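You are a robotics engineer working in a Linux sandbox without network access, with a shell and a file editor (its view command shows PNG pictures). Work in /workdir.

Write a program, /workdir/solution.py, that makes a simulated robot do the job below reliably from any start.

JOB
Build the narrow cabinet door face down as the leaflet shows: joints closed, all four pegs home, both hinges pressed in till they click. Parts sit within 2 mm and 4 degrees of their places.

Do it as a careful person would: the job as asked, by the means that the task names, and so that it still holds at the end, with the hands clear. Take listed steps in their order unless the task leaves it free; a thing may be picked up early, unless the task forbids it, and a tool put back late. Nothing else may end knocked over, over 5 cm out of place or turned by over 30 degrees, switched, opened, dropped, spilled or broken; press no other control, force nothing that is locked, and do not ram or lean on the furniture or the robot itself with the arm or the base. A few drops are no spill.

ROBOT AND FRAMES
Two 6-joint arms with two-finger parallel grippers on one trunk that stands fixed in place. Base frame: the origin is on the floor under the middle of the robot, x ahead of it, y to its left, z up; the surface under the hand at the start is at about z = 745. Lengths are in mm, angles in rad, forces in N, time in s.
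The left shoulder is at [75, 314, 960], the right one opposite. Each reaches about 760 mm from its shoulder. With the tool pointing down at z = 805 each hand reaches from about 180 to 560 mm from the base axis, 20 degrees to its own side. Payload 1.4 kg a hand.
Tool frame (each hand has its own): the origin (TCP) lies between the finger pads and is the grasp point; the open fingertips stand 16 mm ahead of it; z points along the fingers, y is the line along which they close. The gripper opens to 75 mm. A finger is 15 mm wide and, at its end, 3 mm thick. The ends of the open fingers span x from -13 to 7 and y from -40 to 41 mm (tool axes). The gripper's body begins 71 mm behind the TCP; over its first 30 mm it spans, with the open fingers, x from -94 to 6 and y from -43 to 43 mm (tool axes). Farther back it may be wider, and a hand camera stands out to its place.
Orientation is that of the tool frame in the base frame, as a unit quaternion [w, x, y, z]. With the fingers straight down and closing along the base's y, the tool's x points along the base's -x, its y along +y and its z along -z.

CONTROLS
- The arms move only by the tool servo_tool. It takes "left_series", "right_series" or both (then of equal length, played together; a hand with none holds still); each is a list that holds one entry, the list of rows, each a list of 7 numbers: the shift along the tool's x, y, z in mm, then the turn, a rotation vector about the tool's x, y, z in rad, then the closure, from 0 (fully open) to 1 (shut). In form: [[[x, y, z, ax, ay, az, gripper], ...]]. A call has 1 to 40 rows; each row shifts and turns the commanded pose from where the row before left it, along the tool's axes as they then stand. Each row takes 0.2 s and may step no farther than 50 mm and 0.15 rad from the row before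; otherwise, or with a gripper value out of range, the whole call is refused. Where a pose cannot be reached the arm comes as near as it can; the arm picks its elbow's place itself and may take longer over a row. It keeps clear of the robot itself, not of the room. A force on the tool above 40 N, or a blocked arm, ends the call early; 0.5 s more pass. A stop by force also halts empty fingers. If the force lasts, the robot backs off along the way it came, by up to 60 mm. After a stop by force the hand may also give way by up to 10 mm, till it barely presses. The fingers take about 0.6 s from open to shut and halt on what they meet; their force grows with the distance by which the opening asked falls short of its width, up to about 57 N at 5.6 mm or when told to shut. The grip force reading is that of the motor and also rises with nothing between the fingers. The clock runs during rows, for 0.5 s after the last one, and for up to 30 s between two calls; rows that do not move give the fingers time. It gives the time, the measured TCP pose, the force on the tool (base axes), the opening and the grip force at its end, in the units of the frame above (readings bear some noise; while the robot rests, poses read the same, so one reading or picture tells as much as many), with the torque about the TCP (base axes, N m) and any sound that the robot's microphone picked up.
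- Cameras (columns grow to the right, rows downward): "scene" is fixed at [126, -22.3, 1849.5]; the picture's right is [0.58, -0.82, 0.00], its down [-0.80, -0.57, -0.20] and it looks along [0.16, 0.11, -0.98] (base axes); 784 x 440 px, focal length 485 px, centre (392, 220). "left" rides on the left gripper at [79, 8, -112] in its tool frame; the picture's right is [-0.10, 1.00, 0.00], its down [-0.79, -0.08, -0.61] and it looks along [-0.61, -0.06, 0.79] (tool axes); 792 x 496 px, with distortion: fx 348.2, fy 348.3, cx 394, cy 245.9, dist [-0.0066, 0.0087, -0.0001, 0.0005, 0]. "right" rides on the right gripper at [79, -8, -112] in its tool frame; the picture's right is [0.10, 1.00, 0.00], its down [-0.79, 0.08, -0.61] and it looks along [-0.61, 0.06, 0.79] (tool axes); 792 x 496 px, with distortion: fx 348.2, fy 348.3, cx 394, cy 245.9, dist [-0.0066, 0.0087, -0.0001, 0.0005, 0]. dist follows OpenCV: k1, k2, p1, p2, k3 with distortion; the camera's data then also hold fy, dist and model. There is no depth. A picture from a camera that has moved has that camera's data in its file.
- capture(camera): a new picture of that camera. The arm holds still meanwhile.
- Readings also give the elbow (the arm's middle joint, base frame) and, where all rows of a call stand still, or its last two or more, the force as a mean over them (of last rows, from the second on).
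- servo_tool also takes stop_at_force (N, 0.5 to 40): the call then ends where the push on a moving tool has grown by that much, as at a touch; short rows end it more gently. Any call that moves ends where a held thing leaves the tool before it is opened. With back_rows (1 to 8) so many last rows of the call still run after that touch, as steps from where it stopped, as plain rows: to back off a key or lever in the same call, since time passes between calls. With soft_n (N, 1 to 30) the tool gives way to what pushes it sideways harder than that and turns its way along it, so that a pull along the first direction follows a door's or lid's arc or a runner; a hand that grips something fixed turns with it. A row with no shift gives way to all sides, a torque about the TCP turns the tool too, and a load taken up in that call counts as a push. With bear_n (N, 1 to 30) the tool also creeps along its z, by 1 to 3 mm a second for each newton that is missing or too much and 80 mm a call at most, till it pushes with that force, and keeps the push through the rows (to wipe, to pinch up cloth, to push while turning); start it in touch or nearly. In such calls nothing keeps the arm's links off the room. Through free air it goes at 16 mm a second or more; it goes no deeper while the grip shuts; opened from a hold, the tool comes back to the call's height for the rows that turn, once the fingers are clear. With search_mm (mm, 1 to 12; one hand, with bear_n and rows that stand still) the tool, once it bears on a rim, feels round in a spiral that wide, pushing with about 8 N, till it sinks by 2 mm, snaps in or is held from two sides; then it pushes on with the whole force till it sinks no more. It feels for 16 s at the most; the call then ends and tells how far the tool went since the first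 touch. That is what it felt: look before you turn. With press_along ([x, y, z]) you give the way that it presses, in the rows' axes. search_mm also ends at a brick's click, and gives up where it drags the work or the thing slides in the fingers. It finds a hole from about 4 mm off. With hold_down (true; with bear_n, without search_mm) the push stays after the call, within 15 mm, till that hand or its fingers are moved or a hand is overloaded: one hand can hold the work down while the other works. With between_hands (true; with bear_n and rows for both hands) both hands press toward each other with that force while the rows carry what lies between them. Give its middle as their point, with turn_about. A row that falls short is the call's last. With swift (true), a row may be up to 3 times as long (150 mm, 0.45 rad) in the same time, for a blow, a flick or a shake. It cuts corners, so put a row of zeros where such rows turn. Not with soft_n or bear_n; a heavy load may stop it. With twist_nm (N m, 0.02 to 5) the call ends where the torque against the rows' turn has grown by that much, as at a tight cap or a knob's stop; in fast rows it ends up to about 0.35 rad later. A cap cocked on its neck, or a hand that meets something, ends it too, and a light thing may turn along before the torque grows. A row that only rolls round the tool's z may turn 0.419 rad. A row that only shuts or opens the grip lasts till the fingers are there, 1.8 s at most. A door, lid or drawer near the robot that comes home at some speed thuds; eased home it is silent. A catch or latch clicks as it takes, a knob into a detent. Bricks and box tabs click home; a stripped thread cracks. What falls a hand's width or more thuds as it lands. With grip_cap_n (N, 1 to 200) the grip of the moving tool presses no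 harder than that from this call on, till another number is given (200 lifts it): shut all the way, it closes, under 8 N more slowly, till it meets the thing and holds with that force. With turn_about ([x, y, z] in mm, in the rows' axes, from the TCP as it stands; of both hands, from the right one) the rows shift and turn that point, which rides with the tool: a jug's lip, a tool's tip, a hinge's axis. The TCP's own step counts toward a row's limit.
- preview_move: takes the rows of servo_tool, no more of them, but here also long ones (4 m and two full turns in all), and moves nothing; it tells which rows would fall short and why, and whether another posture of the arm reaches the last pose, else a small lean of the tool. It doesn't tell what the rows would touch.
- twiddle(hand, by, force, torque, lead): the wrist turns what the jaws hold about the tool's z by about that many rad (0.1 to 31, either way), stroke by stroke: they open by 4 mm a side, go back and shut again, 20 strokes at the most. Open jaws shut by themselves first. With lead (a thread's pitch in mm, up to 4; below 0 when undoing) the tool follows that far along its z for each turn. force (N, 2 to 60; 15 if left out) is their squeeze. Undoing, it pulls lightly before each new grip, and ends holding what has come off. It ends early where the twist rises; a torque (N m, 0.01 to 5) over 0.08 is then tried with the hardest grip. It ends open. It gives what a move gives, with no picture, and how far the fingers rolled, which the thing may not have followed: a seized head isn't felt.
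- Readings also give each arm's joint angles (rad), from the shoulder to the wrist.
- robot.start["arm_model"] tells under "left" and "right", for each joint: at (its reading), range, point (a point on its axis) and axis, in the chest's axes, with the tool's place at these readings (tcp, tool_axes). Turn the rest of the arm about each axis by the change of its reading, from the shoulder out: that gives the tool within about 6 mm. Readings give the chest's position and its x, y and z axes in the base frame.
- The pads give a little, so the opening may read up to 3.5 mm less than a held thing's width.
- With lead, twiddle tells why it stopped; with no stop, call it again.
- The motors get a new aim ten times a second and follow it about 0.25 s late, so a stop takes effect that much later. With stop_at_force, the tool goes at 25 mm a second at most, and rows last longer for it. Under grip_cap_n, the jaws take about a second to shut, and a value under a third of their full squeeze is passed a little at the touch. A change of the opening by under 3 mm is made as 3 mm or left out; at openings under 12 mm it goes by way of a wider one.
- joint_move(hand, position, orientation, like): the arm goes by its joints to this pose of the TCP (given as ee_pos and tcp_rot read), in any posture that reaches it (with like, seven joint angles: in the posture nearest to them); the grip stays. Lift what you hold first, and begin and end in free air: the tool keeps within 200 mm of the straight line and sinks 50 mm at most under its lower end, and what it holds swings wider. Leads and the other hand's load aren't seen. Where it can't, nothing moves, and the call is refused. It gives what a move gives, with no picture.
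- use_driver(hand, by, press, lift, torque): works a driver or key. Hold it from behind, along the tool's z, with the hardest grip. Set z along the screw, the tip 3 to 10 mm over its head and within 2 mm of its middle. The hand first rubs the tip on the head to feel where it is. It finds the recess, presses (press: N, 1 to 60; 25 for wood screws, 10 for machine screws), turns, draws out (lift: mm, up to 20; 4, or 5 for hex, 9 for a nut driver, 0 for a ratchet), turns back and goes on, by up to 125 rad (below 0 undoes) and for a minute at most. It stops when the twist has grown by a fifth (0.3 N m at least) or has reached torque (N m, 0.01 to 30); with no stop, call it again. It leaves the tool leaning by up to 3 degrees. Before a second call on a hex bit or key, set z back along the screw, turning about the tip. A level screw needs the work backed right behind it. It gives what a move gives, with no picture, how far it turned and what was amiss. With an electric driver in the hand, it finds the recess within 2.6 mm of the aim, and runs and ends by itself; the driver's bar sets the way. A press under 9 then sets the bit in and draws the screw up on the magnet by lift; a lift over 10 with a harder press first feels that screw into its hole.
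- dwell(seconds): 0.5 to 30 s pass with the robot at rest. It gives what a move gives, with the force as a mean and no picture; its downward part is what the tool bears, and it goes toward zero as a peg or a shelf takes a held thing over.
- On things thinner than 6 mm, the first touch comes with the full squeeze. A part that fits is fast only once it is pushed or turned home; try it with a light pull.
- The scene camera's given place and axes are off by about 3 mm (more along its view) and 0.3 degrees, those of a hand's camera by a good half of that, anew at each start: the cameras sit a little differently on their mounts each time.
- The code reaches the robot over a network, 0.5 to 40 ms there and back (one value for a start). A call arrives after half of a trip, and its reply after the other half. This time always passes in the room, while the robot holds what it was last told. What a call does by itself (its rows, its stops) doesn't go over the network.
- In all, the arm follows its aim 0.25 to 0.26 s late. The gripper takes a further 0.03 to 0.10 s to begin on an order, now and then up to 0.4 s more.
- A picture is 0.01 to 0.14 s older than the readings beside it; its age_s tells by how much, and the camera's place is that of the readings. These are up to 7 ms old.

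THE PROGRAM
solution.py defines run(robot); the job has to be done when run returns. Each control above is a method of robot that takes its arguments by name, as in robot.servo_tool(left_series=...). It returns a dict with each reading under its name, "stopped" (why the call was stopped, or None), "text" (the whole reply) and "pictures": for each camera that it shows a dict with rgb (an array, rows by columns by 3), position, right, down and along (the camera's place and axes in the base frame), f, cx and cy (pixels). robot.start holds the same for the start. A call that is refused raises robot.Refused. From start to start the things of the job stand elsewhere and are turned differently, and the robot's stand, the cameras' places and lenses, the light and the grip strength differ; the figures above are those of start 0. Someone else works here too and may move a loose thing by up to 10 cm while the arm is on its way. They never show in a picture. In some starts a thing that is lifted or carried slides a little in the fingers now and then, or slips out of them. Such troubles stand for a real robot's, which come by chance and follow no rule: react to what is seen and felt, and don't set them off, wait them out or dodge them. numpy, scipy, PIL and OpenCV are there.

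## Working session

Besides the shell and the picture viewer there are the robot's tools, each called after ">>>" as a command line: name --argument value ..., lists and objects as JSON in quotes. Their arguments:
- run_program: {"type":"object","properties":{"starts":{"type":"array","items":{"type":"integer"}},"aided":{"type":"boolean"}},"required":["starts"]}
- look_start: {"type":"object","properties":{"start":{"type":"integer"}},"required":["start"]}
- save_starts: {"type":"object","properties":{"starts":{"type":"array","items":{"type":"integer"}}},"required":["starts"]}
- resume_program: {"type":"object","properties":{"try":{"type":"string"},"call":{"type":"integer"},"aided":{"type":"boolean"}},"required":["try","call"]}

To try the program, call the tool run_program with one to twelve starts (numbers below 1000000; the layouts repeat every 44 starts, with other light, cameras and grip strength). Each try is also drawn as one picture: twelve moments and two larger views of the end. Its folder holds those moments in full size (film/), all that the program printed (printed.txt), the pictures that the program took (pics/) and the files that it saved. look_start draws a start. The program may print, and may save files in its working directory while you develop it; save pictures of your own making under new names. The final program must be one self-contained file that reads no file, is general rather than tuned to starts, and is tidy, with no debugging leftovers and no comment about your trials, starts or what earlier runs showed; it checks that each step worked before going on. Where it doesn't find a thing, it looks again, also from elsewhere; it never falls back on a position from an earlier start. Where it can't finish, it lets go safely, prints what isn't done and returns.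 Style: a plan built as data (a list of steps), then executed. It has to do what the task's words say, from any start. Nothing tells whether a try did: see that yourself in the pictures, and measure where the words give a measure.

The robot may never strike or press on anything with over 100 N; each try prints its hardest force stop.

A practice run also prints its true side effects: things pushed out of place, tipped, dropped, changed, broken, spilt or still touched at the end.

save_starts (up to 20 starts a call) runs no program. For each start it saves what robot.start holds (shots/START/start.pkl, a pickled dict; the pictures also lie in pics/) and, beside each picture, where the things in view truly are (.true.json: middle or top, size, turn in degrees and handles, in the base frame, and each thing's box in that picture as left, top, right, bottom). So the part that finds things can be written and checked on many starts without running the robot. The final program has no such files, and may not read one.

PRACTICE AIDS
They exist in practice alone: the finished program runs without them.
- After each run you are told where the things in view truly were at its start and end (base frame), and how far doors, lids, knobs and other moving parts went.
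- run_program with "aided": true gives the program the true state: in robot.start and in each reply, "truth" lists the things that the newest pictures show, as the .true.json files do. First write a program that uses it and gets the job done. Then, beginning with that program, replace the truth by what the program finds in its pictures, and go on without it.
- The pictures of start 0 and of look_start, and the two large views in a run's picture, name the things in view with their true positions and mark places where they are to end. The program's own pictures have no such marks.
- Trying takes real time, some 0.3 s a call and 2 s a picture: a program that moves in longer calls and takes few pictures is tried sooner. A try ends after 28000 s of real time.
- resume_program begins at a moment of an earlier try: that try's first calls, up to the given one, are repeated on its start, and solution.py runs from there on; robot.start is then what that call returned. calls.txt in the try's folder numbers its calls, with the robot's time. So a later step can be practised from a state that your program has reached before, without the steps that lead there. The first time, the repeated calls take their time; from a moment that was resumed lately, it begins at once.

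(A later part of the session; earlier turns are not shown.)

```bash
cd /workdir; cat src/p6_shop.py
```

```text
from p5_arm import *
# ---------------------------------------------------------------- the things on the bench, and looking at them

FLAT = variances(15, 15, 0.1, 0.001, 0.001, 0.15)
LOOSE = variances(15, 15, 4, 0.08, 0.08, 0.15)
STIRRED = variances(2, 2, 0, 0, 0, 0.015)
CREEP = variances(0.1, 0.05, 0.1, 0.001, 0.003, 0.001)
SLIP = variances(4, 0.3, 4, 0.01, 0.15, 0.01)
OVER_THE_SHOULDER = np.array([-0.45, 0.0, 1.0])
SEARCH = [(x, y, (-0.3, 0.4 * lean, 1)) for lean in (0, 1, -1) for x, y in
          ((-200, 300), (-40, 350), (90, 330), (-200, 100), (-60, 150), (-200, -100), (-60, -120), (-200, -300), (-50, -300))]
SIGHT_LINE = unit(np.array([-0.36, 0.0, 0.93]))


class Thing:
    """A part: its shape, the ways it can rest, the ways it can be gripped, and what is known of it."""

    def __init__(self, name, shape, least, weight=0.0, rests=(), turns=1, grips=()):
        self.name, self.shape, self.least, self.weight = name, shape, least, weight
        self.rests, self.turns, self.grips = rests, turns, grips
        self.T, self.known, self.missed, self.joined, self.groove = None, False, False, False, 0.0
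        self.in_lens, self.slack = None, None


class Place:
    """A pose in a thing's frame, which follows whatever is learnt of that thing."""

    def __init__(self, base, offset):
        self.base, self.offset = base, offset

    @property
    def T(self):
        return self.base.T @ self.offset

    def moved(self, x=0.0, y=0.0, z=0.0):
        return Place(self.base, at(x, y, z) @ self.offset)


class Shop:
    """Both arms and all things: finds the things and moves the arms between them."""

    def __init__(self, robot, things):
        self.robot, self.things = robot, things
        self.chart = Chart(robot.start)
        self.arms = [Arm(robot, hand, self.chart) for hand in ('right', 'left')]
        self.bench = Thing('bench', BENCH, 0.3)
        self.bench.T = at(440, 50, BOARD_Z)
        self.parked = set()

    # ---- room to move

    def resting(self, *but):
        held = [arm.load for arm in self.arms]
        return [thing for thing in self.things if thing.known and thing not in held and thing not in but]

    def obstacles(self, *but):
        fixed = [(self.bench.T, body) for body in (BENCH, LEAFLET, TABLE, BESIDE_BOARD)] + [(np.eye(4), SHELF)]
        return fixed + [(thing.T, thing.shape) for thing in self.resting(*but)]

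    def clutter(self, *but):
        """The obstacles that stand up from the board and the table."""
        return [(T, FITTINGS if body is BENCH else body) for T, body in self.obstacles(*but) if body is not TABLE]

    @staticmethod
    def room(body, T, obstacles, enough=30.0):
        for place, other in obstacles:
            enough = clearance(body, T, other, place, enough) if enough > 0 else enough
        return enough

    def headroom(self, arm, q, obstacles, enough):
        tool = self.chart.tool(arm.hand, q)
        room = self.room(hand_body(arm.opening), tool, obstacles, enough)
        return self.room(arm.load.shape, tool @ arm.hold, obstacles, room) if arm.load else room

    def sweep(self, arm, start, end):
        """Joint positions from start to end, with the tool's height changing evenly."""
        A, B = self.chart.tool(arm.hand, start), self.chart.tool(arm.hand, end)
        count = int(max(np.linalg.norm(B[:3, 3] - A[:3, 3]) / 22, abs(end - start).max() / 0.08)) + 1
        path = []
        for t in np.arange(1, count + 1) / count:
            q = start + (end - start) * t
            T = self.chart.tool(arm.hand, q)
            level = arm.joints(raised(T, A[2, 3] + t * (B[2, 3] - A[2, 3]) - T[2, 3]), 0.01)
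            path.append(q if level is None or abs(level - q).max() > 0.5 else level)
        return path

    def waypoints(self, arm, goal):
        """Joint positions over and behind both ends of a move and in between, with the ends first."""
        A, B = arm.tool, self.chart.tool(arm.hand, goal)
        middle = self.chart.tool(arm.hand, (arm.q + goal) / 2)
        tools = [at(x=-back, z=up) @ T for T in (A, B) for back in (0, 50, 110) for up in (0, 25, 60, 110, 170) if back or up]
        tools += [raised(T, max(A[2, 3], B[2, 3]) - T[2, 3]) for T in (A, B)]
        tools += [pose(middle[:3, :3], (x, middle[1, 3], BOARD_Z + z)) for x in (290, 350, 420) for z in (50, 80, 130, 200)]
        return [arm.q, goal] + [q for q in (arm.joints(T, 0.03) for T in tools) if q is not None]

    def route_costs(self, arm, nodes):
        """Short ways are cheap; an empty hand keeps high over whatever may have been moved, a full one keeps low."""
        tips = np.array([apply(self.chart.tool(arm.hand, q), FINGERTIP) for q in nodes])
        across = np.linalg.norm(tips[:, None, :2] - tips[:, :2], axis=2) + 60 * abs(np.array(nodes)[:, None] - nodes).max(2)
        height = tips[:, 2] - BOARD_Z
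        dislike = np.maximum(height - 60, 0) / 40 if arm.load else np.maximum(95 - height, 0) / 12
        return 25 + abs(height[:, None] - height) + across * (1 + np.maximum(dislike[:, None], dislike))

    def travel(self, arm, goal):
        for other in self.arms:
            if other is not arm:
                self.park(other)
        self.parked.discard(arm.hand)
        self.cross(arm, goal)

    def cross(self, arm, goal, margin=14.0):
        """Moves the arm to the joints goal by the lowest way that keeps clear of everything."""
        obstacles = self.obstacles() + [(other.tool, hand_body(75)) for other in self.arms if other is not arm]
        ends = [(forward(arm.hand, q)[:3, 3], self.headroom(arm, q, obstacles, margin)) for q in (arm.q, goal)]

        def clear(q):
            here = forward(arm.hand, q)[:3, 3]
            needed = min([margin] + [room - 1.5 + 0.2 * np.linalg.norm(here - end) for end, room in ends])
            return self.headroom(arm, q, obstacles, margin) >= needed - 1e-6

        nodes = self.waypoints(arm, goal)
        costs, legs = self.route_costs(arm, nodes), {}
        for k in range(2, len(nodes)):
            if not clear(nodes[k]):
                costs[k] = costs[:, k] = np.inf
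        while True:
            length, before = dijkstra(costs, indices=0, return_predecessors=True)
            if np.isinf(length[1]):
                raise Setback('no clear way for the %s arm' % arm.hand)
            way = [1]
            while way[0]:
                way.insert(0, before[way[0]])
            for a, b in zip(way, way[1:]):
                if (a, b) not in legs:
                    legs[a, b] = self.sweep(arm, nodes[a], nodes[b])
                    if not all(clear(q) for q in legs[a, b]):
                        costs[a, b] = np.inf
                        break
            else:
                return arm.follow([q for a, b in zip(way, way[1:]) for q in legs[a, b] + [nodes[b]]])

    def park(self, arm):
        if arm.hand not in self.parked:
            self.cross(arm, inverse(arm.hand, pose(DOWN, (255, 335 * SIDE[arm.hand], 1000))))
            arm.resync()
            self.parked.add(arm.hand)

    # ---- looking

    def picture(self, arm):
        view = View(self.robot.capture(camera=arm.hand)['pictures'][arm.hand], arm.opening)
        view.arm, view.q, view.effort, view.seen = arm.hand, arm.q, arm.effort, {}
        view.load = [(arm.load, arm.hold)] if arm.load else []
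        self.chart.aim(view)
        return view

    def screens(self, view, thing):
        """What may hide the thing in this view."""
        screens = [(other.T, other.shape.solids) for other in self.resting(thing) if self.in_the_way(view, other, thing)]
        screens += [(view.tool @ T, load.shape.solids) for load, T in view.load if load is not thing]
        screens += [(np.eye(4), SHELF.solids)]
        return screens + ([(self.bench.T, LEAFLET.solids)] if self.bench.known else [])

    @staticmethod
    def in_the_way(view, other, thing):
        if thing.T is None or not thing.known:
            return True
        (a, ra), (b, rb) = [(apply(t.T, t.shape.middle) - view.eye, t.shape.radius) for t in (other, thing)]
        return np.linalg.norm(unit(a) - unit(b)) < 1.5 * (ra / np.linalg.norm(a) + rb / np.linalg.norm(b)) + 0.05

    def measure(self, view, thing):
        """Fits a thing near where it is expected and, if it is there, learns from it."""
        spread = self.chart.spread(view, thing)
        screens = self.screens(view, thing)
        index, _, _, _, shown = contour(view, thing.shape, thing.T, screens)
        if len(index) < 25:
            return False
        distance = np.linalg.norm(apply(thing.T, thing.shape.edge[index]) - view.eye, axis=1).mean()
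        blur = 350 * np.sqrt(np.trace(spread[:3, :3])) / distance
        if blur < 2.5 or thing is self.bench:
            fit = refine(view, thing.shape, thing.T, thing.T, spread, screens)
        else:
            turn = 1.5 * np.sqrt(spread[5, 5])
            turns = (0, -turn, turn) if turn * thing.shape.radius > 3 else (0,)
            guesses = [nudge(thing.T, np.r_[np.zeros(5), a]) for a in turns]
            fit = locate(view, thing.shape, guesses, spread, int(min(3 * blur + 4, 100)), screens, 3)
            fit = refine(view, thing.shape, fit.T, thing.T, spread, screens, (3, 2))
        if fit.score < thing.least or fit.count < 25 or self.chart.surprise(view, thing, fit) > 6:
            thing.missed |= shown > 0.4 and distance < 400
            return False
        self.chart.update(view, thing, fit)
        view.seen[thing], thing.missed = fit, False
        if thing.shape is RAIL and not thing.joined:
            self.read_groove(view, thing, screens)
        return True

    @staticmethod
    def read_groove(view, rail, screens):
        """A rail's grooved edge has a dark band; turns the rail about if the band is on the other side."""
        side = np.sign(apply(inv(rail.T), view.eye)[1])
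        points = apply(rail.T, [[(x, 26 * side, z) for x in range(-20, 21, 2)] for z in (16, 9.5, 3)])
        shown, pixels = view.shows(points.reshape(-1, 3), screens, 3).reshape(3, -1).all(0), view.project(points)
        height = np.linalg.norm(pixels[0, 10] - pixels[2, 10])
        if shown.sum() >= 8 and height >= 9:
            upper, middle, lower = np.log(np.median(view.sample(pixels)[:, shown], 1) + 1)
            rail.groove += side * min(height, 18) / 12 * np.clip((middle - (upper + lower) / 2 + 0.1) / 0.1, -1, 1)
            if rail.groove < 0:
                rail.T, rail.groove = rail.T @ at(yaw=np.pi), -rail.groove

    def measure_load(self, view, arm):
        """Fits the load in the hand, where it was or where it has slid to."""
        load, T = arm.load, view.camera @ arm.load.in_lens
        turn = np.kron(np.eye(2), view.tool[:3, :3])
        options = []
        for slack, reach, doubt in ((load.slack + CREEP, 0, 0.0), (load.slack + SLIP, 24, 0.07)):
            spread, screens = turn @ slack @ turn.T, self.screens(view, load)
            if reach:
                guesses = [view.tool @ pose(ry(a)) @ inv(view.tool) @ T for a in (0, -0.12, 0.12, -0.25, 0.25)]
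                fit = refine(view, load.shape, locate(view, load.shape, guesses, spread, reach, screens, 4).T, T, spread, screens, (3, 2))
            else:
                fit = refine(view, load.shape, T, T, spread, screens, (4, 3, 2))
            options.append((fit.score - doubt, fit, spread))
            if fit.score > 0.8:
                break
        _, fit, spread = max(options, key=lambda option: option[0])
        if fit.score < 0.3:
            return False
        load.in_lens, view.seen[load] = inv(view.camera) @ fit.T, fit
        load.slack = turn.T @ np.linalg.inv(np.linalg.inv(spread) + 0.3 * fit.info) @ turn
        view.load = [(load, arm.hold)]
        return True

    def look(self, arm, *wanted):
        """Takes a picture and measures the wanted things, and the larger things as landmarks."""
        view = self.picture(arm)
        if arm.load:
            self.measure_load(view, arm)
        marks = [thing for thing in self.resting(*wanted) if thing.shape is not PEG]
        marks.sort(key=lambda thing: -thing.shape.radius)
        for thing in marks[:1] + [self.bench] * self.bench.known + marks[1:] + [thing for thing in wanted if thing.known]:
            self.measure(view, thing)
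        return view

    def vantages(self, arms, point, distance, toward=UP, unlike=()):
        """Free tool poses, best first, from which a hand camera sees point from about the direction toward."""
        options = []
        for arm in arms:
            azimuth = np.arctan2(point[1] - 300 * SIDE[arm.hand], point[0] - 60)
            for yaw, pitch, lean in itertools.product(range(-100, 101, 20), range(-45, 46, 15), (-30, -15, 0, 15, 30)):
                R = rz(azimuth + yaw * DEG) @ ry(pitch * DEG) @ rx(lean * DEG) @ DOWN
                back = -R @ SIGHT_LINE
                cost = np.linalg.norm(back - toward) + abs(yaw) / 500 + abs(lean) / 200 + 0.15 * (arm.hand in self.parked)
                cost += sum(max(0, 0.6 - np.linalg.norm(R - view.tool[:3, :3]) / 2) for view in unlike)
                options.append((cost, arm, pose(R, point + back * distance - R @ self.chart.mount[arm.hand][:3, 3])))
        obstacles = self.obstacles()
        for _, arm, T in sorted(options, key=lambda option: option[0]):
            eye = apply(T, self.chart.mount[arm.hand][:3, 3])
            if T[0, 3] < 200 or SHELF.solids[0].hides(eye, point[None], 5)[0]:
                continue
            q = arm.joints(T)
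            if q is not None and self.headroom(arm, q, obstacles, 25) >= 25:
                yield arm, q

    def look_at(self, point, distance, *wanted, arms=None, **where):
        for arm, q in itertools.islice(self.vantages(arms or self.arms, point, distance, **where), 4):
            try:
                self.travel(arm, q)
            except Setback:
                continue
            return self.look(arm, *wanted)
        raise Setback('no place to look from')

    # ---- finding

    def seeds(self, view, thing):
        """Places on and around the board at which the picture has edges that no known thing accounts for."""
        xs, ys = np.arange(-335, 190, 2.5), np.arange(-440, 520, 2.5)
        X, Y = np.meshgrid(xs, ys, indexing='ij')
        points = apply(self.bench.T, np.stack([X, Y, 0 * X + 10], -1).reshape(-1, 3))
        pixels = view.project(points).reshape(*X.shape, 2)
        busy = view.sample(pixels, np.linalg.norm(view.slopes, axis=2)) > 0.55
        busy &= (np.linalg.norm(points - view.eye, axis=1) < 480).reshape(X.shape)
        rim = apply(self.bench.T, BOARD.corners[BOARD.corners[:, 2] == 0])
        known = np.zeros(view.grey.shape, np.uint8)
        for a, b in itertools.combinations(rim, 2):
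            if np.linalg.norm(a - b) < 900:
                line = np.linspace(a, b, 60)
                cv2.polylines(known, [np.int32(view.project(line[(line - view.eye) @ view.camera[:3, 2] > 30]))], False, 1, 13)
        busy &= view.sample(pixels, known) == 0
        screens = [(self.bench.T, [FENCE, PEG_BLOCK])] + self.screens(view, thing)
        busy[busy] = view.shows(points[busy.ravel()], screens, 5.0)
        mass = cv2.boxFilter(np.float32(busy), -1, (13, 13), normalize=False)
        seeds = []
        while mass.max() > 10 and len(seeds) < 30:
            i, j = np.unravel_index(mass.argmax(), mass.shape)
            seeds.append(apply(self.bench.T, (xs[i], ys[j], 0)))
            mass[np.hypot(X - xs[i], Y - ys[j]) < 36] = 0
        return seeds

    def settle_on(self, view, thing, fit, screens):
        """The fit and its spread, taken as resting level on the board wherever the picture allows that."""
        level = pose(rz(yaw_of(fit.T)), (*fit.T[:2, 3], BOARD_Z))
        on_board = BOARD.distance(apply(inv(self.bench.T), apply(level, thing.shape.middle) * (1, 1, 0) + (0, 0, BOARD_Z - 4))[None])[0] < -3
        if on_board and tilt_of(fit.T) < 0.12:
            flat = refine(view, thing.shape, level, level, FLAT + variances(0, 0, 0.6, 0.004, 0.004, 0), screens, (5, 3, 2))
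            if flat.score > fit.score - 0.06:
                return pose(rz(yaw_of(flat.T)), (*flat.T[:2, 3], BOARD_Z)), FLAT
        return fit.T, LOOSE

    def candidates(self, view, thing, seeds):
        """Fits of the thing in this view, around each seed and turned every way."""
        screens, shape, matches = self.screens(view, thing), thing.shape, []
        for seed in seeds:
            reach = int(30 * 350 / np.linalg.norm(seed - view.eye))
            near = [(T, solids) for T, solids in screens if self.covers(view, T, solids, seed, shape.radius + 40)]
            found = []
            for rest, yaws in thing.rests:
                for yaw in yaws:
                    T = at(yaw=yaw) @ rest
                    T[:2, 3] += seed[:2] - apply(T, shape.middle)[:2]
                    found += slide(view, shape, raised(T, BOARD_Z), reach, near, 1, 0.5)
            matches += sorted(found, key=lambda match: -match[0])[:3]
        fits, solid = [], [(T, body) for T, body in self.obstacles(thing) if body is not BESIDE_BOARD]
        for _, T in sorted(matches, key=lambda match: -match[0])[:14]:
            for turn in np.arange(thing.turns) * np.pi:
                guess = T @ at(yaw=turn)
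                prior = raised(guess, min(thing.rests, key=lambda r: abs(r[0][2, 2] - T[2, 2]))[0][2, 3] + BOARD_Z - guess[2, 3])
                fit = refine(view, shape, guess, prior, LOOSE, screens, (9, 6, 4, 3, 2, 2))
                if fit.shown > 0.5 and self.room(shape, fit.T, solid, 1) > -5:
                    fits.append(fit)
        return sorted(fits, key=lambda fit: -fit.score)

    @staticmethod
    def covers(view, T, solids, point, radius):
        return any(s.hides(apply(inv(T), view.eye), apply(inv(T), [point]), radius)[0] for s in solids)

    def spot(self, views, thing):
        """Searches the views for a thing whose place is not known."""
        found = []
        for view in views:
            self.chart.aim(view)
        for seeds, view in sorted([(self.seeds(view, thing), view) for view in views], key=lambda pair: -len(pair[0])):
            found += [(fit.score, view, fit) for fit in self.candidates(view, thing, seeds)[:1]]
            if found and found[-1][0] > thing.least + 0.25:
                break
        score, view, fit = max(found, key=lambda f: f[0], default=(0, None, None))
        if score < thing.least:
            return False
        self.chart.put(thing, *self.settle_on(view, thing, fit, self.screens(view, thing)))
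        thing.known, thing.groove = True, 0.0
        thing.known = self.measure(view, thing)
        return thing.known

    def inspect(self, thing, distance=230, toward=OVER_THE_SHOULDER, unlike=()):
        return self.look_at(apply(thing.T, thing.shape.middle), distance + 0.5 * thing.shape.radius, thing, toward=unit(toward), unlike=unlike)

    def find(self, thing):
        """Looks for a thing where it last was, then around there, then all over the bench."""
        views = []
        if thing.known:
            self.chart.loosen(thing, variances(4, 4, 0.1, 0.001, 0.001, 0.04))
            for toward in (OVER_THE_SHOULDER, (-0.3, 0.5, 1), (-0.3, -0.5, 1)):
                thing.known = True
                views.append(self.inspect(thing, 280, np.array(toward), views))
                if thing in views[-1].seen:
                    return
                thing.known = thing.joined = False
                if self.spot(views[-1:], thing):
                    return
        for x, y, toward in SEARCH:
            if self.spot([self.look_at(apply(self.bench.T, (x, y, 10)), 290, toward=unit(np.array(toward)))], thing):
                return
        raise Setback('the %s is not to be found' % thing.name)
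```

```bash
cd /workdir; cat src/p8_hands.py
```

```text
from p7_parts import *
# ---------------------------------------------------------------- picking up, carrying and setting down

SNUG, WIDE = 9, 22
CAREFUL = (0.7, 0.7, 0.7, 0.012, 0.012, 0.012)
GRASPED = variances(0.7, 0.7, 0.3, 0.004, 0.004, 0.008)
RELEASED = variances(1, 1, 0, 0, 0, 0.015)
SPARE_SPOTS = list(itertools.product((-90, -130, -170, -210), range(-300, 301, 60)))


class Hands(Shop):
    """Chooses grips and arms, and moves things from place to place, by way of spare spots where one grip won't do."""

    # ---- choosing

    def rough_costs(self, thing, places):
        """For each place, arm and grip: how awkward that is for the joints."""
        tools = np.array(places)[:, None] @ np.array([grip.T for grip in thing.grips])
        lowest = (tools[..., 2, :3] @ hand_body(0).corners.T).min(-1) + tools[..., 2, 3]
        floor = np.array([min(BOARD_Z, apply(T, thing.shape.corners)[:, 2].min()) for T in places])
        costs = []
        for arm in self.arms:
            q = np.array([self.chart.rough_joints(arm.hand, at(z=z) @ tools) for z in (0, 45)])
            room = np.nan_to_num(np.minimum(q - np.maximum(JOINT_LOW, (-9, -9, 0.45, -9, -9, -9)), JOINT_HIGH - q), nan=-1).min(0)
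            cost = 2 * np.exp(-room / 0.15).sum(-1) + [grip.cost for grip in thing.grips]
            costs.append(np.where((room.min(-1) > 0.09) & (lowest > floor[:, None] + 0.5), cost, np.inf))
        return np.concatenate(costs, 1)

    def crowding(self, thing, T, grip, spare=SNUG):
        """How near the open hand comes to other things on its way down to this grip, as a cost."""
        body, tool = hand_body(min(75, grip.width + spare)), T @ grip.T
        if self.room(body, tool, [(self.bench.T, GROUND)], 2) < 0.5:
            return np.inf
        others = self.clutter(thing)
        room = min(self.room(body, raised(tool, z), others, 12) for z in (0, 15, 35))
        return np.inf if room < 1.0 else 2 * (1 - room / 12) ** 2

    def spare_places(self, thing):
        """Where the thing may be let go on the board, each with the place in which it then comes to rest."""
        places = []
        for (rest, _), (x, y), yaw in itertools.product(thing.rests, SPARE_SPOTS, np.arange(0, 360, 30) * DEG):
            if thing.shape is PEG and (yaw or tilt_of(rest)):
                continue
            T = at(yaw=yaw) @ rest
            T[:2, 3] += (x, y) - apply(T, thing.shape.middle)[:2]
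            if BOARD.distance(apply(T, thing.shape.corners) * (1, 1, 0) - (0, 0, 4.5)).max() < (15 if thing.shape.radius > 90 else -4):
                places.append((T, T))
                if thing.shape is HINGE and not tilt_of(rest):
                    places.append((T @ at(x=-16) @ pose(ry(-15 * DEG)) @ at(x=16), T))
        return places

    def is_free(self, thing, T, room=12):
        return self.room(thing.shape, T, self.clutter(thing), room) >= room

    def choose(self, thing, goals, most):
        """The first move of the easiest way to any goal: arm, grip, and the goal or else a spare place.

        A goal is a list of places that the thing has to pass in one grip.
        """
        spare, count = self.spare_places(thing), len(thing.grips)
        drops = [self.bench.T @ drop for drop, _ in spare]
        rests = [self.bench.T @ rest for _, rest in spare]
        tables = {'start': ([[thing.T]], self.rough_costs(thing, [thing.T])),
                  'goal': ([[place.T for place in goal] for goal in goals],
                           np.array([self.rough_costs(thing, [place.T for place in goal]).max(0) for goal in goals])),
                  'drop': ([[T] for T in drops], self.rough_costs(thing, drops)),
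                  'rest': ([[T] for T in rests], self.rough_costs(thing, rests))}
        start, goal, drop, rest = (costs for _, costs in tables.values())
        checked = set()
        for _ in range(1500):
            held, links = [start[0]], []
            for _ in range(most):
                down = held[-1] + drop
                up = down.min(1)[:, None] + 4 + rest
                held.append(up.min(0))
                links.append((up.argmin(0), down.argmin(1)))
            totals = np.array(held)[:, None] + goal
            hops, g, k = np.unravel_index(totals.argmin(), totals.shape)
            if np.isinf(totals.min()):
                break
            way = [('goal', g, k)]
            for spots, grips in links[:hops][::-1]:
                way += [('rest', spots[k], k), ('drop', spots[k], grips[spots[k]])]
                k = grips[spots[k]]
            way.append(('start', 0, k))
            fresh = [entry for entry in way if entry not in checked]
            if not fresh:
                target = goals[g] if not hops else [Place(self.bench, T) for T in spare[way[-2][1]]]
                return self.arms[k // count], thing.grips[k % count], target, not hops
            for table, row, k in fresh:
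                checked.add((table, row, k))
                places, costs = tables[table]
                if table == 'drop' and not self.is_free(thing, places[row][0]):
                    costs[row] = np.inf
                    continue
                cost = max(self.crowding(thing, T, thing.grips[k % count]) for T in places[row])
                for twin in (k % count, k % count + count):
                    costs[row, twin] += cost
                    checked.add((table, row, twin))
        raise Setback('no grip takes the %s to its place' % thing.name)

    # ---- handling

    def lift_for(self, thing, tool):
        """How far the hand has to rise for its fingertips to be over the thing."""
        return apply(thing.T, thing.shape.corners)[:, 2].max() - apply(tool, FINGERTIP)[2]

    def reach(self, arm, T):
        q = arm.joints(T, 0.02)
        if q is None:
            raise Setback('the %s arm cannot reach that far' % arm.hand)
        self.travel(arm, q)

    def take(self, arm, thing, grip):
        spare = WIDE if self.crowding(thing, thing.T, grip, WIDE) < 1.2 else SNUG
        lift = self.lift_for(thing, thing.T @ grip.T)
        self.open(arm, grip.width + spare)
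        self.reach(arm, raised(thing.T @ grip.T, lift + 22))
        for height in (lift + 5, 0):
            if thing not in self.look(arm, thing).seen:
                thing.missed = True
                raise Setback('the %s is not where it was' % thing.name)
            arm.straight(raised(thing.T @ grip.T, height))
        if not arm.settle(thing.T @ grip.T, (1.2, 1.2, 0.8, 0.015, 0.015, 0.015), FINGERTIP) and \
                np.linalg.norm(arm.miss(thing.T @ grip.T, FINGERTIP)[:3]) > 3.5:
            raise Setback('the fingers do not get down to the %s' % thing.name)
        arm.grip(0)
        self.chart.loosen(thing, RELEASED)
        if not -5 < arm.opening - grip.width < 2.5:
            raise Setback('the fingers did not close on the %s' % thing.name)
        view = self.look(arm, thing)
        arm.load, thing.in_lens, thing.slack = thing, inv(view.camera) @ thing.T, GRASPED
        if not thing.joined:
            arm.straight(raised(arm.tool, 24))
            self.check_load(arm)

    def open(self, arm, opening):
        if abs(arm.opening - min(opening, 75)) > 3:
            arm.grip(opening)

    def check_load(self, arm, *wanted):
        view = self.look(arm, *wanted)
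        if arm.opening < arm.load.grips[0].width - 5.5 or arm.load not in view.seen:
            raise Setback('the %s is not safe in the hand' % arm.load.name)
        return view

    def tool_for(self, arm, place):
        return place.T @ inv(arm.hold)

    def steer(self, arm, place, point, tolerance, looks=3):
        """Brings a point of the load to its place, and looks again until the pictures agree."""
        for _ in range(looks):
            arm.settle(self.tool_for(arm, place), tolerance, apply(arm.hold, point))
            self.check_load(arm)
            if (abs(arm.miss(self.tool_for(arm, place), apply(arm.hold, point))) < 1.3 * np.array(tolerance)).all():
                return True
        return False

    def lower(self, arm, place, height=20):
        """Carries the load over its place and down to just above it."""
        self.reach(arm, self.tool_for(arm, place.moved(z=height)))
        self.check_load(arm)
        arm.straight(self.tool_for(arm, place.moved(z=3)))

    def let_go(self, arm, rest=None, spare=WIDE):
        """Opens the hand and lifts it clear; rest is where the load will settle, if not where it is."""
        thing, T = arm.load, arm.tool @ arm.hold
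        self.chart.put(thing, T if rest is None else rest, variances(2, 2, 0.1, 0.001, 0.001, 0.03))
        thing.T[2, 3] = thing.T[2, 3] if thing.joined else BOARD_Z + (0 if tilt_of(thing.T) < 0.5 else 21 if thing.shape is HINGE else 4)
        arm.load = None
        arm.grip(arm.opening + spare + 2)
        arm.straight(raised(arm.tool, self.lift_for(thing, arm.tool) + 15), free=False)
        return thing in self.look(arm, thing).seen

    def set_down(self, arm, drop, rest):
        thing = arm.load
        self.lower(arm, drop)
        arm.settle(self.tool_for(arm, drop.moved(z=2)), (2, 2, 1, 0.015, 0.015, 0.03), arm.hold[:3, 3])
        arm.straight(self.tool_for(arm, drop.moved(z=-0.5)), free=False)
        if not self.let_go(arm, rest.T, SNUG):
            thing.missed = True
            raise Setback('the %s did not stay where it was put' % thing.name)

    def fetch(self, thing, goals):
        """Gets the thing into a hand that can take it along one of the goals; returns the arm and that goal."""
        for _ in range(5):
            arm, grip, target, final = self.choose(thing, goals, 0 if thing.joined else 3)
            self.take(arm, thing, grip)
            if final:
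                return arm, target
            self.set_down(arm, *target)
        raise Setback('the %s keeps coming to lie wrong' % thing.name)

    def move_aside(self, thing, zone):
        """Sets the thing down on a spare spot outside a zone of the bench."""
        rests = [Place(self.bench, rest) for drop, rest in self.spare_places(thing) if drop is rest]
        goals = [[rest] for rest in rests if clearance(thing.shape, rest.offset, zone, np.eye(4), 12) >= 12 and self.is_free(thing, rest.T, 25)]
        arm, (rest,) = self.fetch(thing, goals)
        self.set_down(arm, rest, rest)

    def unload(self, arm):
        """Leaves what the hand holds where it rests, or else on the nearest free spot."""
        thing, here = arm.load, inv(self.bench.T) @ arm.tool @ arm.hold
        if thing.joined:
            return self.let_go(arm, spare=5)
        rest = min((rest for rest, _ in thing.rests), key=lambda rest: abs(rest[2, 2] - here[2, 2]))
        heading = np.arctan2(here[1, 2], here[0, 2]) if thing.shape is PEG and tilt_of(rest) else yaw_of(here)
        for x, y in sorted([tuple(here[:2, 3])] + SPARE_SPOTS, key=lambda spot: np.linalg.norm(spot - here[:2, 3])):
            place = Place(self.bench, at(x, y, 0, heading) @ rest)
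            tool = self.tool_for(arm, place)
            if self.is_free(thing, place.T, 8) and arm.joints(tool) is not None and \
                    self.room(hand_body(arm.opening + SNUG), tool, self.obstacles(), 1) > -1:
                return self.set_down(arm, place, place)
        raise Setback('no room to set the %s down' % thing.name)

    def free_hands(self):
        """After a setback: sets down what is held, notes what was lost, and lifts the hands clear."""
        for arm in self.arms:
            if arm.hand in self.parked:
                continue
            arm.ease(-UP, 0)
            if arm.load and arm.opening > arm.load.grips[0].width - 5.5:
                self.unload(arm)
            elif arm.load:
                lost, arm.load = arm.load, None
                lost.missed = True
            if arm.opening < 74 and arm.closure > 0.95:
                arm.grip(arm.opening + SNUG)
            above = raised(arm.tool, max(0, BOARD_Z + 85 - apply(arm.tool, FINGERTIP)[2]))
            if arm.joints(above, 0.01) is not None:
                arm.straight(above, free=False)

    # ---- pushing

    def shove(self, arm, tool, way, most, point, step=3.0, enough=0.4):
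        """Moves along way toward the pose tool, pressing harder while it sticks; returns how far it stays short."""
        force = 0.0
        for _ in range(45):
            short = arm.miss(tool, point)[:3] @ way
            note('shove', short, force, (arm.miss(tool, point) * (1, 1, 1, 1000, 1000, 1000)).round(1), arm.force)
            if short < enough or force > most:
                break
            ahead = min(step, short + 0.5)
            arm.straight(at(*way * (ahead - short)) @ tool, force=way * force, point=point, free=False, pace=8.0)
            gained = short - arm.miss(tool, point)[:3] @ way
            force = force * 1.35 + 1.0 if gained < 0.3 * ahead else force * 0.6 if gained > 1.3 * ahead else force
        return short

    def push(self, start, distance, most, spread=70):
        """Pushes along a place's x with the backs of the spread fingers, whose tips begin at that place."""
        options = []
        for arm, pitch in itertools.product(self.arms, np.arange(-40, -14, 5) * DEG):
            R = ry(pitch) @ DOWN
            offset = pose(R, -R @ (0, 0, 16))
            tools = [start.T @ at(x=x, z=z) @ offset for x, z in ((0, 30), (0, 0), (distance, 0))]
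            joints = [arm.joints(T, 0.1) for T in tools]
            room = min(self.room(hand_body(spread), T, self.clutter(), 10) for T in tools[:2])
            if all(q is not None for q in joints) and room > 1.5:
                options.append((abs(pitch + 0.55) - room / 20 + np.exp(-(joints[2][2] - 0.5) / 0.3), arm, offset))
        if not options:
            raise Setback('no room to push')
        _, arm, offset = min(options, key=lambda option: option[0])
        self.open(arm, spread)
        self.reach(arm, raised(start.T @ offset, 30))
        self.look(arm)
        arm.straight(start.T @ offset)
        arm.settle(start.T @ offset, (1.5, 1.5, 1, 0.02, 0.02, 0.012), FINGERTIP)
        way = start.T[:3, 0]
        self.shove(arm, start.T @ at(x=distance) @ offset, way, most, FINGERTIP, 4.0)
        arm.ease(way, 3)
        arm.straight(at(*(-5 * way + 30 * UP)) @ arm.tool, free=False)
        return arm
```

```bash
cd /workdir; cat src/p9_job.py; cat solution.py devrun.py cfg.py show.py nt.sh ed.py replay.py
```

```text
from p8_hands import *
# ---------------------------------------------------------------- the job

DOOR_ZONE = Body([box((-185, 30), (-168, 168), (0, 80))], 10)
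PEG_STORE = [(-50, 235), (-50, 280), (0, 235), (0, 280)]


class Job(Hands):
    def __init__(self, robot):
        super().__init__(robot, door_parts())
        self.bored, self.plain, self.panel = self.things[:3]
        self.rails, self.hinges, self.pegs = self.things[3:5], self.things[5:7], self.things[7:]
        self.views = []

    def on_bench(self, x, y, z=10.0):
        return apply(self.bench.T, (x, y, z))

    def first_look(self, arm):
        """Looks for the bored stile from high above, before anything is known of the arm's errors."""
        side = SIDE[arm.hand]
        guesses = [at(x, y, BOARD_Z, yaw) for x in (440, 500, 560, 620) for y in (-80, 50, 180) for yaw in (-0.08, 0, 0.08)]
        for x, y, z, pitch in ((370, 40 + 90 * side, 940, -25), (340, 40 + 30 * side, 980, -12), (420, 40 + 150 * side, 970, -32)):
            self.travel(arm, inverse(arm.hand, pose(ry(pitch * DEG) @ DOWN, (x, y, z))))
            view = self.picture(arm)
            fit = locate(view, BORED_STILE, guesses, variances(60, 60, 40, 0.12, 0.12, 0.12), 90, (), 12)
            fit = refine(view, BORED_STILE, fit.T, fit.T, variances(60, 60, 40, 0.12, 0.12, 0.12), (), (12, 8, 5, 3, 2, 2))
            if fit.score < 0.65 or fit.shown < 0.5:
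                continue
            if not self.bored.known:
                self.chart.put(self.bored, at(*fit.T[:2, 3], BOARD_Z, yaw_of(fit.T)), FLAT + variances(60, 60, 0, 0, 0, 0))
                self.chart.tie(self.bench, self.bored, variances(1, 1, 0.05, 0.0003, 0.0003, 0.003))
                self.bored.known = self.bench.known = True
            self.chart.update(view, self.bored, fit)
            self.measure(view, self.bench)
            return
        raise Setback('the bored stile is not to be seen')

    def calibrate(self, hand):
        arm = self.arms[hand == 'left']
        side = SIDE[hand]
        self.first_look(arm)
        views = []
        for y, distance, toward in ((40, 300, (-0.5, -0.4, 0.8)), (100, 260, (-0.4, 0.5, 0.8)), (0, 240, (-0.8, 0.2, 0.55))):
            views.append(self.look_at(self.on_bench(0, y * side), distance, arms=[arm], toward=unit(np.array(toward) * (1, side, 1)), unlike=views))
        spots = {'left': ((-190, 120), (-190, 340), (0, 360)), 'right': ((-190, -130), (-190, -300), (-50, -290))}[hand]
        for x, y in spots:
            self.views.append(self.look_at(self.on_bench(x, y), 330, arms=[arm], toward=unit(np.array([-0.3, 0, 1.0]))))

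    def survey(self):
        for hand in ('right', 'left'):
            self.calibrate(hand)
        for peg, (x, y) in zip(self.pegs, PEG_STORE):
            self.chart.tie(peg, self.bench, variances(1, 1, 0.3, 0.01, 0.01, 0.001), at(x, y))
            peg.known = True
        for thing in [self.panel, self.plain] + self.rails + self.hinges:
            self.spot(self.views, thing)

    def refresh(self):
        for thing in self.things:
            if thing.missed or not thing.known:
                note('find', thing.name)
                self.find(thing)

    def in_door(self, T):
        return inv(self.bored.T) @ T

    def stir(self):
        """Allows for the door's parts having been pushed."""
        for thing in self.resting():
            if thing.joined or thing is self.bored:
                self.chart.loosen(thing, STIRRED)

    def report(self):
        note('door', *['%s %s %.1f;' % (t.name[:3], self.in_door(t.T)[:3, 3].round(1), yaw_of(self.in_door(t.T)) / DEG) for t in self.things if t.joined], 'stile', (inv(self.bench.T) @ self.bored.T)[:3, 3].round(1))

    def make_room(self, xs, ys, *but):
        zone = Body([box(xs, ys, (0, 80))], 10)
        for thing in self.resting(self.bored, *but):
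            if not thing.joined and clearance(thing.shape, thing.T, zone, self.bored.T, 1) < 0:
                self.move_aside(thing, DOOR_ZONE)

    def off(self, thing, seat):
        """How far a thing lies from its seat, along the door's axes."""
        return gap(seat.offset, self.in_door(thing.T))

    def rail_seat(self, side):
        return Place(self.bored, at(-50, 124 * side, 0, np.pi * (side < 0)))

    def rail_for(self, side):
        return min(self.rails, key=lambda rail: np.linalg.norm(self.off(rail, self.rail_seat(side))[:2]) + 1000 * (
            rail.joined and self.in_door(rail.T)[1, 3] * side < 0))

    def rail_home(self, side):
        return (abs(self.off(self.rail_for(side), self.rail_seat(side))) < (1.6, 1.5, 2, 0.05, 0.05, 0.035)).all()

    def fit_rail(self, side):
        rail, seat = self.rail_for(side), self.rail_seat(side)
        before, tip = seat.moved(-32, -2 * side), (52 * side, 0, 9.5)
        self.make_room((-145, -26), (80 * side, 168 * side), rail)
        views = []
        while rail.groove < 1.2 and not rail.joined and len(views) < 4:
            side_on = rail.T[:3, 1] * (-1) ** len(views) * -np.sign(rail.T[0, 1] + 1e-9)
            views.append(self.inspect(rail, 170, side_on + UP, views))
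        arm, _ = self.fetch(rail, [[before, seat]])
        if not rail.joined:
            self.lower(arm, before)
            self.steer(arm, before.moved(z=1.2), tip, (1.5, 0.7, 0.7, 0.012, 0.012, 0.01))
        point, (ahead, left) = apply(arm.hold, tip), self.bored.T[:3, :2].T
        rail.joined = True
        arm.straight(self.tool_for(arm, seat.moved(-25, -2 * side)), 3.0, free=False, pace=4.0)
        for outward in (0.7, 1.8, -0.5):
            self.shove(arm, self.tool_for(arm, seat.moved(-25, outward * side)), left * side, 1.5, point)
            self.shove(arm, self.tool_for(arm, seat.moved(7, 0.5 * outward * side)), ahead, 8, point)
            arm.ease(ahead)
            self.stir()
            self.check_load(arm)
            off = gap(seat.offset, self.in_door(arm.tool @ arm.hold))
            note('depth', off)
            if off[0] > -10:
                break
            arm.straight(self.tool_for(arm, seat.moved(-25, off[1])), free=False)
        self.let_go(arm)
        self.report()
        tell('rail', 'bored')

    def panel_home(self):
        T = self.in_door(self.panel.T)
        return (abs(np.r_[T[:3, 3] - (-50, 0, 0), T[0, 1]]) < (2.5, 2.5, 2, 0.03)).all()

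    def fit_panel(self):
        goals = [[Place(self.bored, at(x, 0, 0, yaw)) for x in (-110, -72)] for yaw in (0, np.pi)]
        self.make_room((-162, -26), (-112, 112), self.panel)
        arm, (before, inside) = self.fetch(self.panel, goals)
        if self.panel.joined:
            arm.straight(self.tool_for(arm, before.moved(z=0.5)), 4.0, free=False, pace=6.0)
        else:
            self.lower(arm, before)
        self.steer(arm, before.moved(z=1.2), (0, 0, 9), (1.5, 0.7, 0.7, 0.004, 0.012, 0.008))
        ahead = self.bored.T[:3, 0]
        arm.straight(self.tool_for(arm, before.moved(z=-0.5)), free=False)
        self.panel.joined = True
        self.shove(arm, self.tool_for(arm, inside.moved(z=-0.5)), ahead, 3, arm.hold[:3, 3], enough=2)
        arm.ease(ahead)
        self.stir()
        self.let_go(arm, spare=6)
        self.report()
        x = self.in_door(self.panel.T)[0, 3]
        arm = self.push(Place(self.bored, at(x - 29.5 - 10, 0, 4)), -50 - x + 12, 4)
        self.chart.put(self.panel, self.bored.T @ at(-50, 0, 0), variances(6, 2, 0.1, 0.001, 0.001, 0.02))
        self.stir()
        self.look(arm, self.panel)
        self.report()
        tell('rail', 'bored', 'panel')

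    def stile_home(self):
        return (abs(self.off(self.plain, Place(self.bored, at(-100, 0, 0, np.pi)))) < (1.6, 2, 2, 0.05, 0.05, 0.01)).all()

    def fit_stile(self):
        self.make_room((-182, -74), (-160, 160), self.plain)
        arm, _ = self.fetch(self.plain, [[Place(self.bored, at(x, 0, 0, np.pi)) for x in (-132, -116)]])
        tips = [apply(self.in_door(rail.T), (-52 * np.sign(self.in_door(rail.T)[0, 0]), 0, 0)) for rail in self.rails]
        note('tips', tips)
        seat = Place(self.bored, at(-100, np.mean(tips, 0)[1], 0, np.pi))
        before, inside = seat.moved(-32), seat.moved(-16)
        if self.plain.joined:
            arm.straight(self.tool_for(arm, before.moved(z=0.5)), 4.0, free=False, pace=6.0)
        else:
            self.lower(arm, before)
        self.steer(arm, before.moved(z=1.2), (0, 0, 9), (1.5, 0.4, 0.7, 0.005, 0.012, 0.005))
        ahead = self.bored.T[:3, 0]
        self.plain.joined = True
        for aside in (0, 1, -1, 2, -2):
            arm.settle(self.tool_for(arm, seat.moved(-30, aside, 0.3)), (1.5, 0.4, 0.8, 0.006, 0.015, 0.006), arm.hold[:3, 3], free=False)
            self.shove(arm, self.tool_for(arm, inside.moved(y=aside, z=-0.3)), ahead, 4, arm.hold[:3, 3], enough=1)
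            arm.ease(ahead)
            self.stir()
            self.check_load(arm)
            T = self.in_door(arm.tool @ arm.hold)
            note('depth', T[:3, 3], yaw_of(T) / DEG)
            self.report()
            if T[0, 3] > -119:
                break
        self.let_go(arm, spare=5)
        self.report()
        x = self.in_door(self.plain.T)[0, 3]
        arm = self.push(Place(self.bored, at(x - 26 - 12, 0, 4)), -100 - x + 18, 12)
        self.chart.put(self.plain, seat.T, variances(6, 2, 0.1, 0.001, 0.001, 0.02))
        self.stir()
        self.look(arm, self.plain)
        self.report()
        tell('rail', 'stile', 'panel')

    def carry_out(self, name, done, do, *args, tries=4):
        for _ in range(tries):
            try:
                self.refresh()
                if done(self, *args):
                    return True
                do(self, *args)
            except Setback as trouble:
                note('SETBACK %s: %s' % (name, trouble))
                self.free_hands()
        return done(self, *args)


PLAN = [('left rail', Job.rail_home, Job.fit_rail, 1),
        ('right rail', Job.rail_home, Job.fit_rail, -1),
        ('panel', Job.panel_home, Job.fit_panel),
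        ('plain stile', Job.stile_home, Job.fit_stile)]
import sys; sys.path.insert(0,'/workdir')
from devrun import *
import cfg
def run(robot):
    J,tap=begin(robot,cfg.CKPT)
    try:
        if not cfg.CKPT:
            survey(J) if cfg.CHEAT else J.survey()
            save('s0')
        for k,step in enumerate(PLAN):
            if cfg.FIRST<=k<=cfg.LAST:
                note('STEP',step[0])
                if not J.carry_out(*step): note('FAILED',step[0]); break
                save('s%d'%(k+1))
    except Exception: note(traceback.format_exc())
    finally: end()
"""dev harness: logs calls and views, saves checkpoints"""
import sys,pickle,time,os,traceback,copyreg,io
sys.path.insert(0,'/workdir/src')
import numpy as np
np.set_printoptions(precision=2,suppress=True,linewidth=200)
import p9_job as M
from p9_job import *
from dev import truth_pose
class Tap:
    def __init__(self,robot):
        self.r=robot; self.start=robot.start; self.Refused=robot.Refused; self.n=0; self.truth=robot.start.get('truth'); self.log=[]; self.pic=None; self.all={}; self.time=0
    def __getattr__(self,name):
        if name.startswith('__'): raise AttributeError(name)
        f=getattr(self.r,name)
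        def call(**k):
            r=f(**k); self.n+=1
            if name=='capture':
                self.truth=r.get('truth'); self.pic=r['pictures'][k['camera']]
            else:
                self.time=r.get('time',self.time); self.log.append((self.n,name,{a:b for a,b in r.items() if a not in('pictures','truth')}))
            return r
        return call
SHARED={k:v for k,v in vars(M).items() if isinstance(v,Body)}
class P(pickle.Pickler):
    def persistent_id(s,o):
        if isinstance(o,Tap): return 'tap'
        if isinstance(o,Body):
            for k,v in SHARED.items():
                if v is o: return k
class U(pickle.Unpickler):
    def persistent_load(s,k): return s.tap if k=='tap' else SHARED[k]
STATE={}
def hook(J,tap):
    shots=STATE.setdefault('shots',[]); STATE['J']=J; STATE['tap']=tap
    pic,look=type(J).picture,type(J).look
    def picture(self,arm):
        v=pic(self,arm); p=dict(tap.pic); p['rgb']=cv2.imencode('.png',p['rgb'])[1]
        v.shot=dict(n=tap.n,pic=p,truth=tap.truth,arm=v.arm,q=v.q,effort=v.effort,opening=arm.opening,camera=v.camera,tool=v.tool,things=[],wanted=[]); shots.append(v.shot); return v
    def look_(self,arm,*w):
        before={t:t.T for t in self.things}
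        v=look(self,arm,*w); self.chart.aim(v)
        v.shot.update(camera=v.camera,tool=v.tool,wanted=[self.things.index(t) for t in w],things=[(t.name,(v.camera@t.in_lens if t is arm.load else t.T),v.seen[t].score if t in v.seen else None,t is arm.load) for t in self.things+[self.bench] if t.known]); return v
    type(J).picture=picture; type(J).look=look_
def save(name):
    J,tap=STATE['J'],STATE['tap']; views=J.views; J.views=[]
    with open(name+'.ckpt','wb') as f: P(f).dump((J,tap.n))
    J.views=views; note('ckpt',name,'call',tap.n)
def begin(robot,ckpt=None):
    tap=Tap(robot)
    if ckpt:
        u=U(open(ckpt,'rb')); u.tap=tap; J,tap.n=u.load()
        fresh=door_parts()
        for a,b in zip(J.things,fresh): a.grips,a.rests,a.least,a.weight=b.grips,b.rests,b.least,b.weight
    else: J=Job(tap)
    hook(J,tap); return J,tap
def end():
    tap=STATE['tap']
    pickle.dump(dict(shots=STATE['shots'],start=dict(tap.start),log=tap.log),open('log.pkl','wb'))
    open('notes.txt','w').write('\n'.join(NOTES)+'\n')
NOTES=[]
def note(*a):
    NOTES.append('[%d] '%STATE['tap'].n+' '.join(('%.2f'%x if isinstance(x,float) else str(x)) for x in a))
import builtins; builtins.note=note
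def truths():
    out={}
    for s in STATE['shots']:
        for t in s['truth'] or []: out[(t['name'],tuple(t['centre']))]=t
    return list(out.values())
def cheat(J):
    T=truths(); A=J.bored.T@inv([truth_pose(t) for t in T if 'bored' in t['name']][0])
    for key,ths in (('plain',[J.plain]),('panel',[J.panel]),('rail',J.rails),('hinge',J.hinges)):
        for th,t in zip(ths,[t for t in T if key in t['name']]):
            J.chart.put(th,A@truth_pose(t),variances(2,2,2,.05,.05,.03) if key=='hinge' else variances(2,2,.1,.001,.001,.02)); th.known=True
def survey(J):
    J.spot=lambda *a: None; J.survey(); del J.spot; cheat(J)
def tell(*keys):
    tap=STATE['tap']; note('TRUTH',*['%s %s y%d t%d;'%(t['name'].split()[-2][:5]+t['name'].split()[-1][:3],[int(c) for c in t['centre']],t['yaw']+90,t['tilt']) for t in tap.truth or [] if any(k in t['name'] for k in keys)])
builtins.tell=tell
CKPT=None; CHEAT=True; FIRST=0; LAST=99
"""show.py run n1 n2 ... [-s scale] [-c cols] [-k crop] [-p plain]: overlays of logged views"""
import sys,pickle,argparse
sys.path.insert(0,'/workdir/src')
from p9_job import *
from dev import draw,mont
SH={'bored stile':BORED_STILE,'plain stile':PLAIN_STILE,'panel':PANEL,'rail':RAIL,'hinge':HINGE,'peg':PEG,'bench':BENCH}
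def shots(run): return pickle.load(open(f'/workdir/runs/{run}/log.pkl','rb'))['shots']
def view_of(s):
    p=dict(s['pic']); p['rgb']=cv2.imdecode(p['rgb'],1) if p['rgb'].ndim<3 else p['rgb']
    v=View(p,s['opening']); v.camera,v.tool,v.arm,v.q,v.effort=s['camera'],s['tool'],s['arm'],s['q'],s.get('effort'); v.seen={}; v.load=[]; return v
if __name__=='__main__':
    a=argparse.ArgumentParser();a.add_argument('run');a.add_argument('n',nargs='*',type=int);a.add_argument('-c',type=int,default=2);a.add_argument('-s',type=float,default=1);a.add_argument('-k');a.add_argument('-p',action='store_true');a.add_argument('-l',nargs=2,type=int)
    a=a.parse_args(); S=shots(a.run)
    if not a.n:
        for s in S:
            if not a.l or a.l[0]<=s['n']<=a.l[1]: print(s['n'],s['arm'][0],' '.join('%s%s:%s'%('*'*h,n[:3],'%.2f'%sc if sc else '-') for n,T,sc,h in s['things'] if sc or h))
    else:
        ims=[]
        for n in a.n:
            s=min(S,key=lambda s:abs(s['n']-n)); v=view_of(s)
            im=draw(v,[] if a.p else [(SH[nm],T,(255,200,0) if h else (0,255,0) if sc else (0,0,255)) for nm,T,sc,h in s['things'] if nm!='bench' or sc],a.s,[int(x) for x in a.k.split(',')] if a.k else None)
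            cv2.putText(im,str(s['n']),(3,16),0,0.6,(0,255,255),2); ims.append(im)
        mont(ims,'/workdir/v/a.png',min(a.c,len(ims)))
#!/bin/bash
# notes without shove lines
for r in "$@"; do echo "== $r"; grep -v -e ' shove ' -e '^ *[~^]' -e 'ckpt' /workdir/runs/$r/notes.txt | grep -v '^  File "solution' | cut -c1-230 | tail -${N:-40}; done
def sub(f,a,b,n=1):
    f='/workdir/'+f if not f.startswith('/') else f
    s=open(f).read(); assert a in s,(f,a[:60]); open(f,'w').write(s.replace(a,b,n))
def between(f,a,b,new):
    f='/workdir/'+f if not f.startswith('/') else f
    s=open(f).read(); i=s.index(a); j=s.index(b,i+1) if b else len(s); open(f,'w').write(s[:i]+new+s[j:])
"""perception-only replay of a logged run"""
import sys,pickle,time,glob
sys.path.insert(0,'/workdir/src')
from p9_job import *
from dev import truth_pose,draw,mont
np.set_printoptions(precision=2,suppress=True,linewidth=200)
class Fake:
    def __init__(s,start): s.start=start
def replay(run,verbose=False):
    L=pickle.load(open(f'/workdir/runs/{run}/log.pkl','rb'))
    J=Job(Fake(L['start'])); it=iter(L['shots']); J.all=[]; J.truth={}
    def picture(arm):
        s=next(it); assert s['arm']==arm.hand
        J.chart.travelled(arm.hand,np.linalg.norm(s['q']-arm.q)); arm.q=s['q']
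        v=View(s['pic'],s['opening']); v.arm,v.q,v.effort,v.seen,v.load=s['arm'],s['q'],np.array([s['drive'],np.zeros(6)]),{},[]
        v.truth=s['truth']; J.chart.aim(v); J.all.append(v)
        for t in s['truth'] or []: J.truth[(t['name'],tuple(t['centre']))]=t
        return v
    J.picture=picture; J.travel=lambda arm,q:None
    J.look_at=lambda point,distance,*wanted,arms=None,**k: J.look(arms[0],*wanted)
    for h in ('right','left'): J.calibrate(h)
    return J
def err(J,thing):
    key={'bored stile':'bored','plain stile':'plain','panel':'panel','rail':'rail','hinge':'hinge','peg':'peg','bench':'bored'}[thing.name]
    c=[truth_pose(t) for t in J.truth.values() if key in t['name']]
    if not c: return None
    T=min(c,key=lambda T:np.linalg.norm(T[:3,3]-thing.T[:3,3])); g=gap(T,thing.T)
    if key in('rail','panel'): g=min([gap(T@at(yaw=a),thing.T) for a in(0,np.pi)],key=lambda g:np.linalg.norm(g[3:]))
    g[3:]/=DEG; return g
if __name__=='__main__':
    for run in sys.argv[1:]:
        J=replay(run)
        print(run,'bored',err(J,J.bored),'bench',err(J,J.bench))
        print('   ',' '.join('%s%s/%s'%(v.arm[0],*[('%.2f'%v.seen[t].score if t in v.seen else '-') for t in (J.bored,J.bench)]) for v in J.all))
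```

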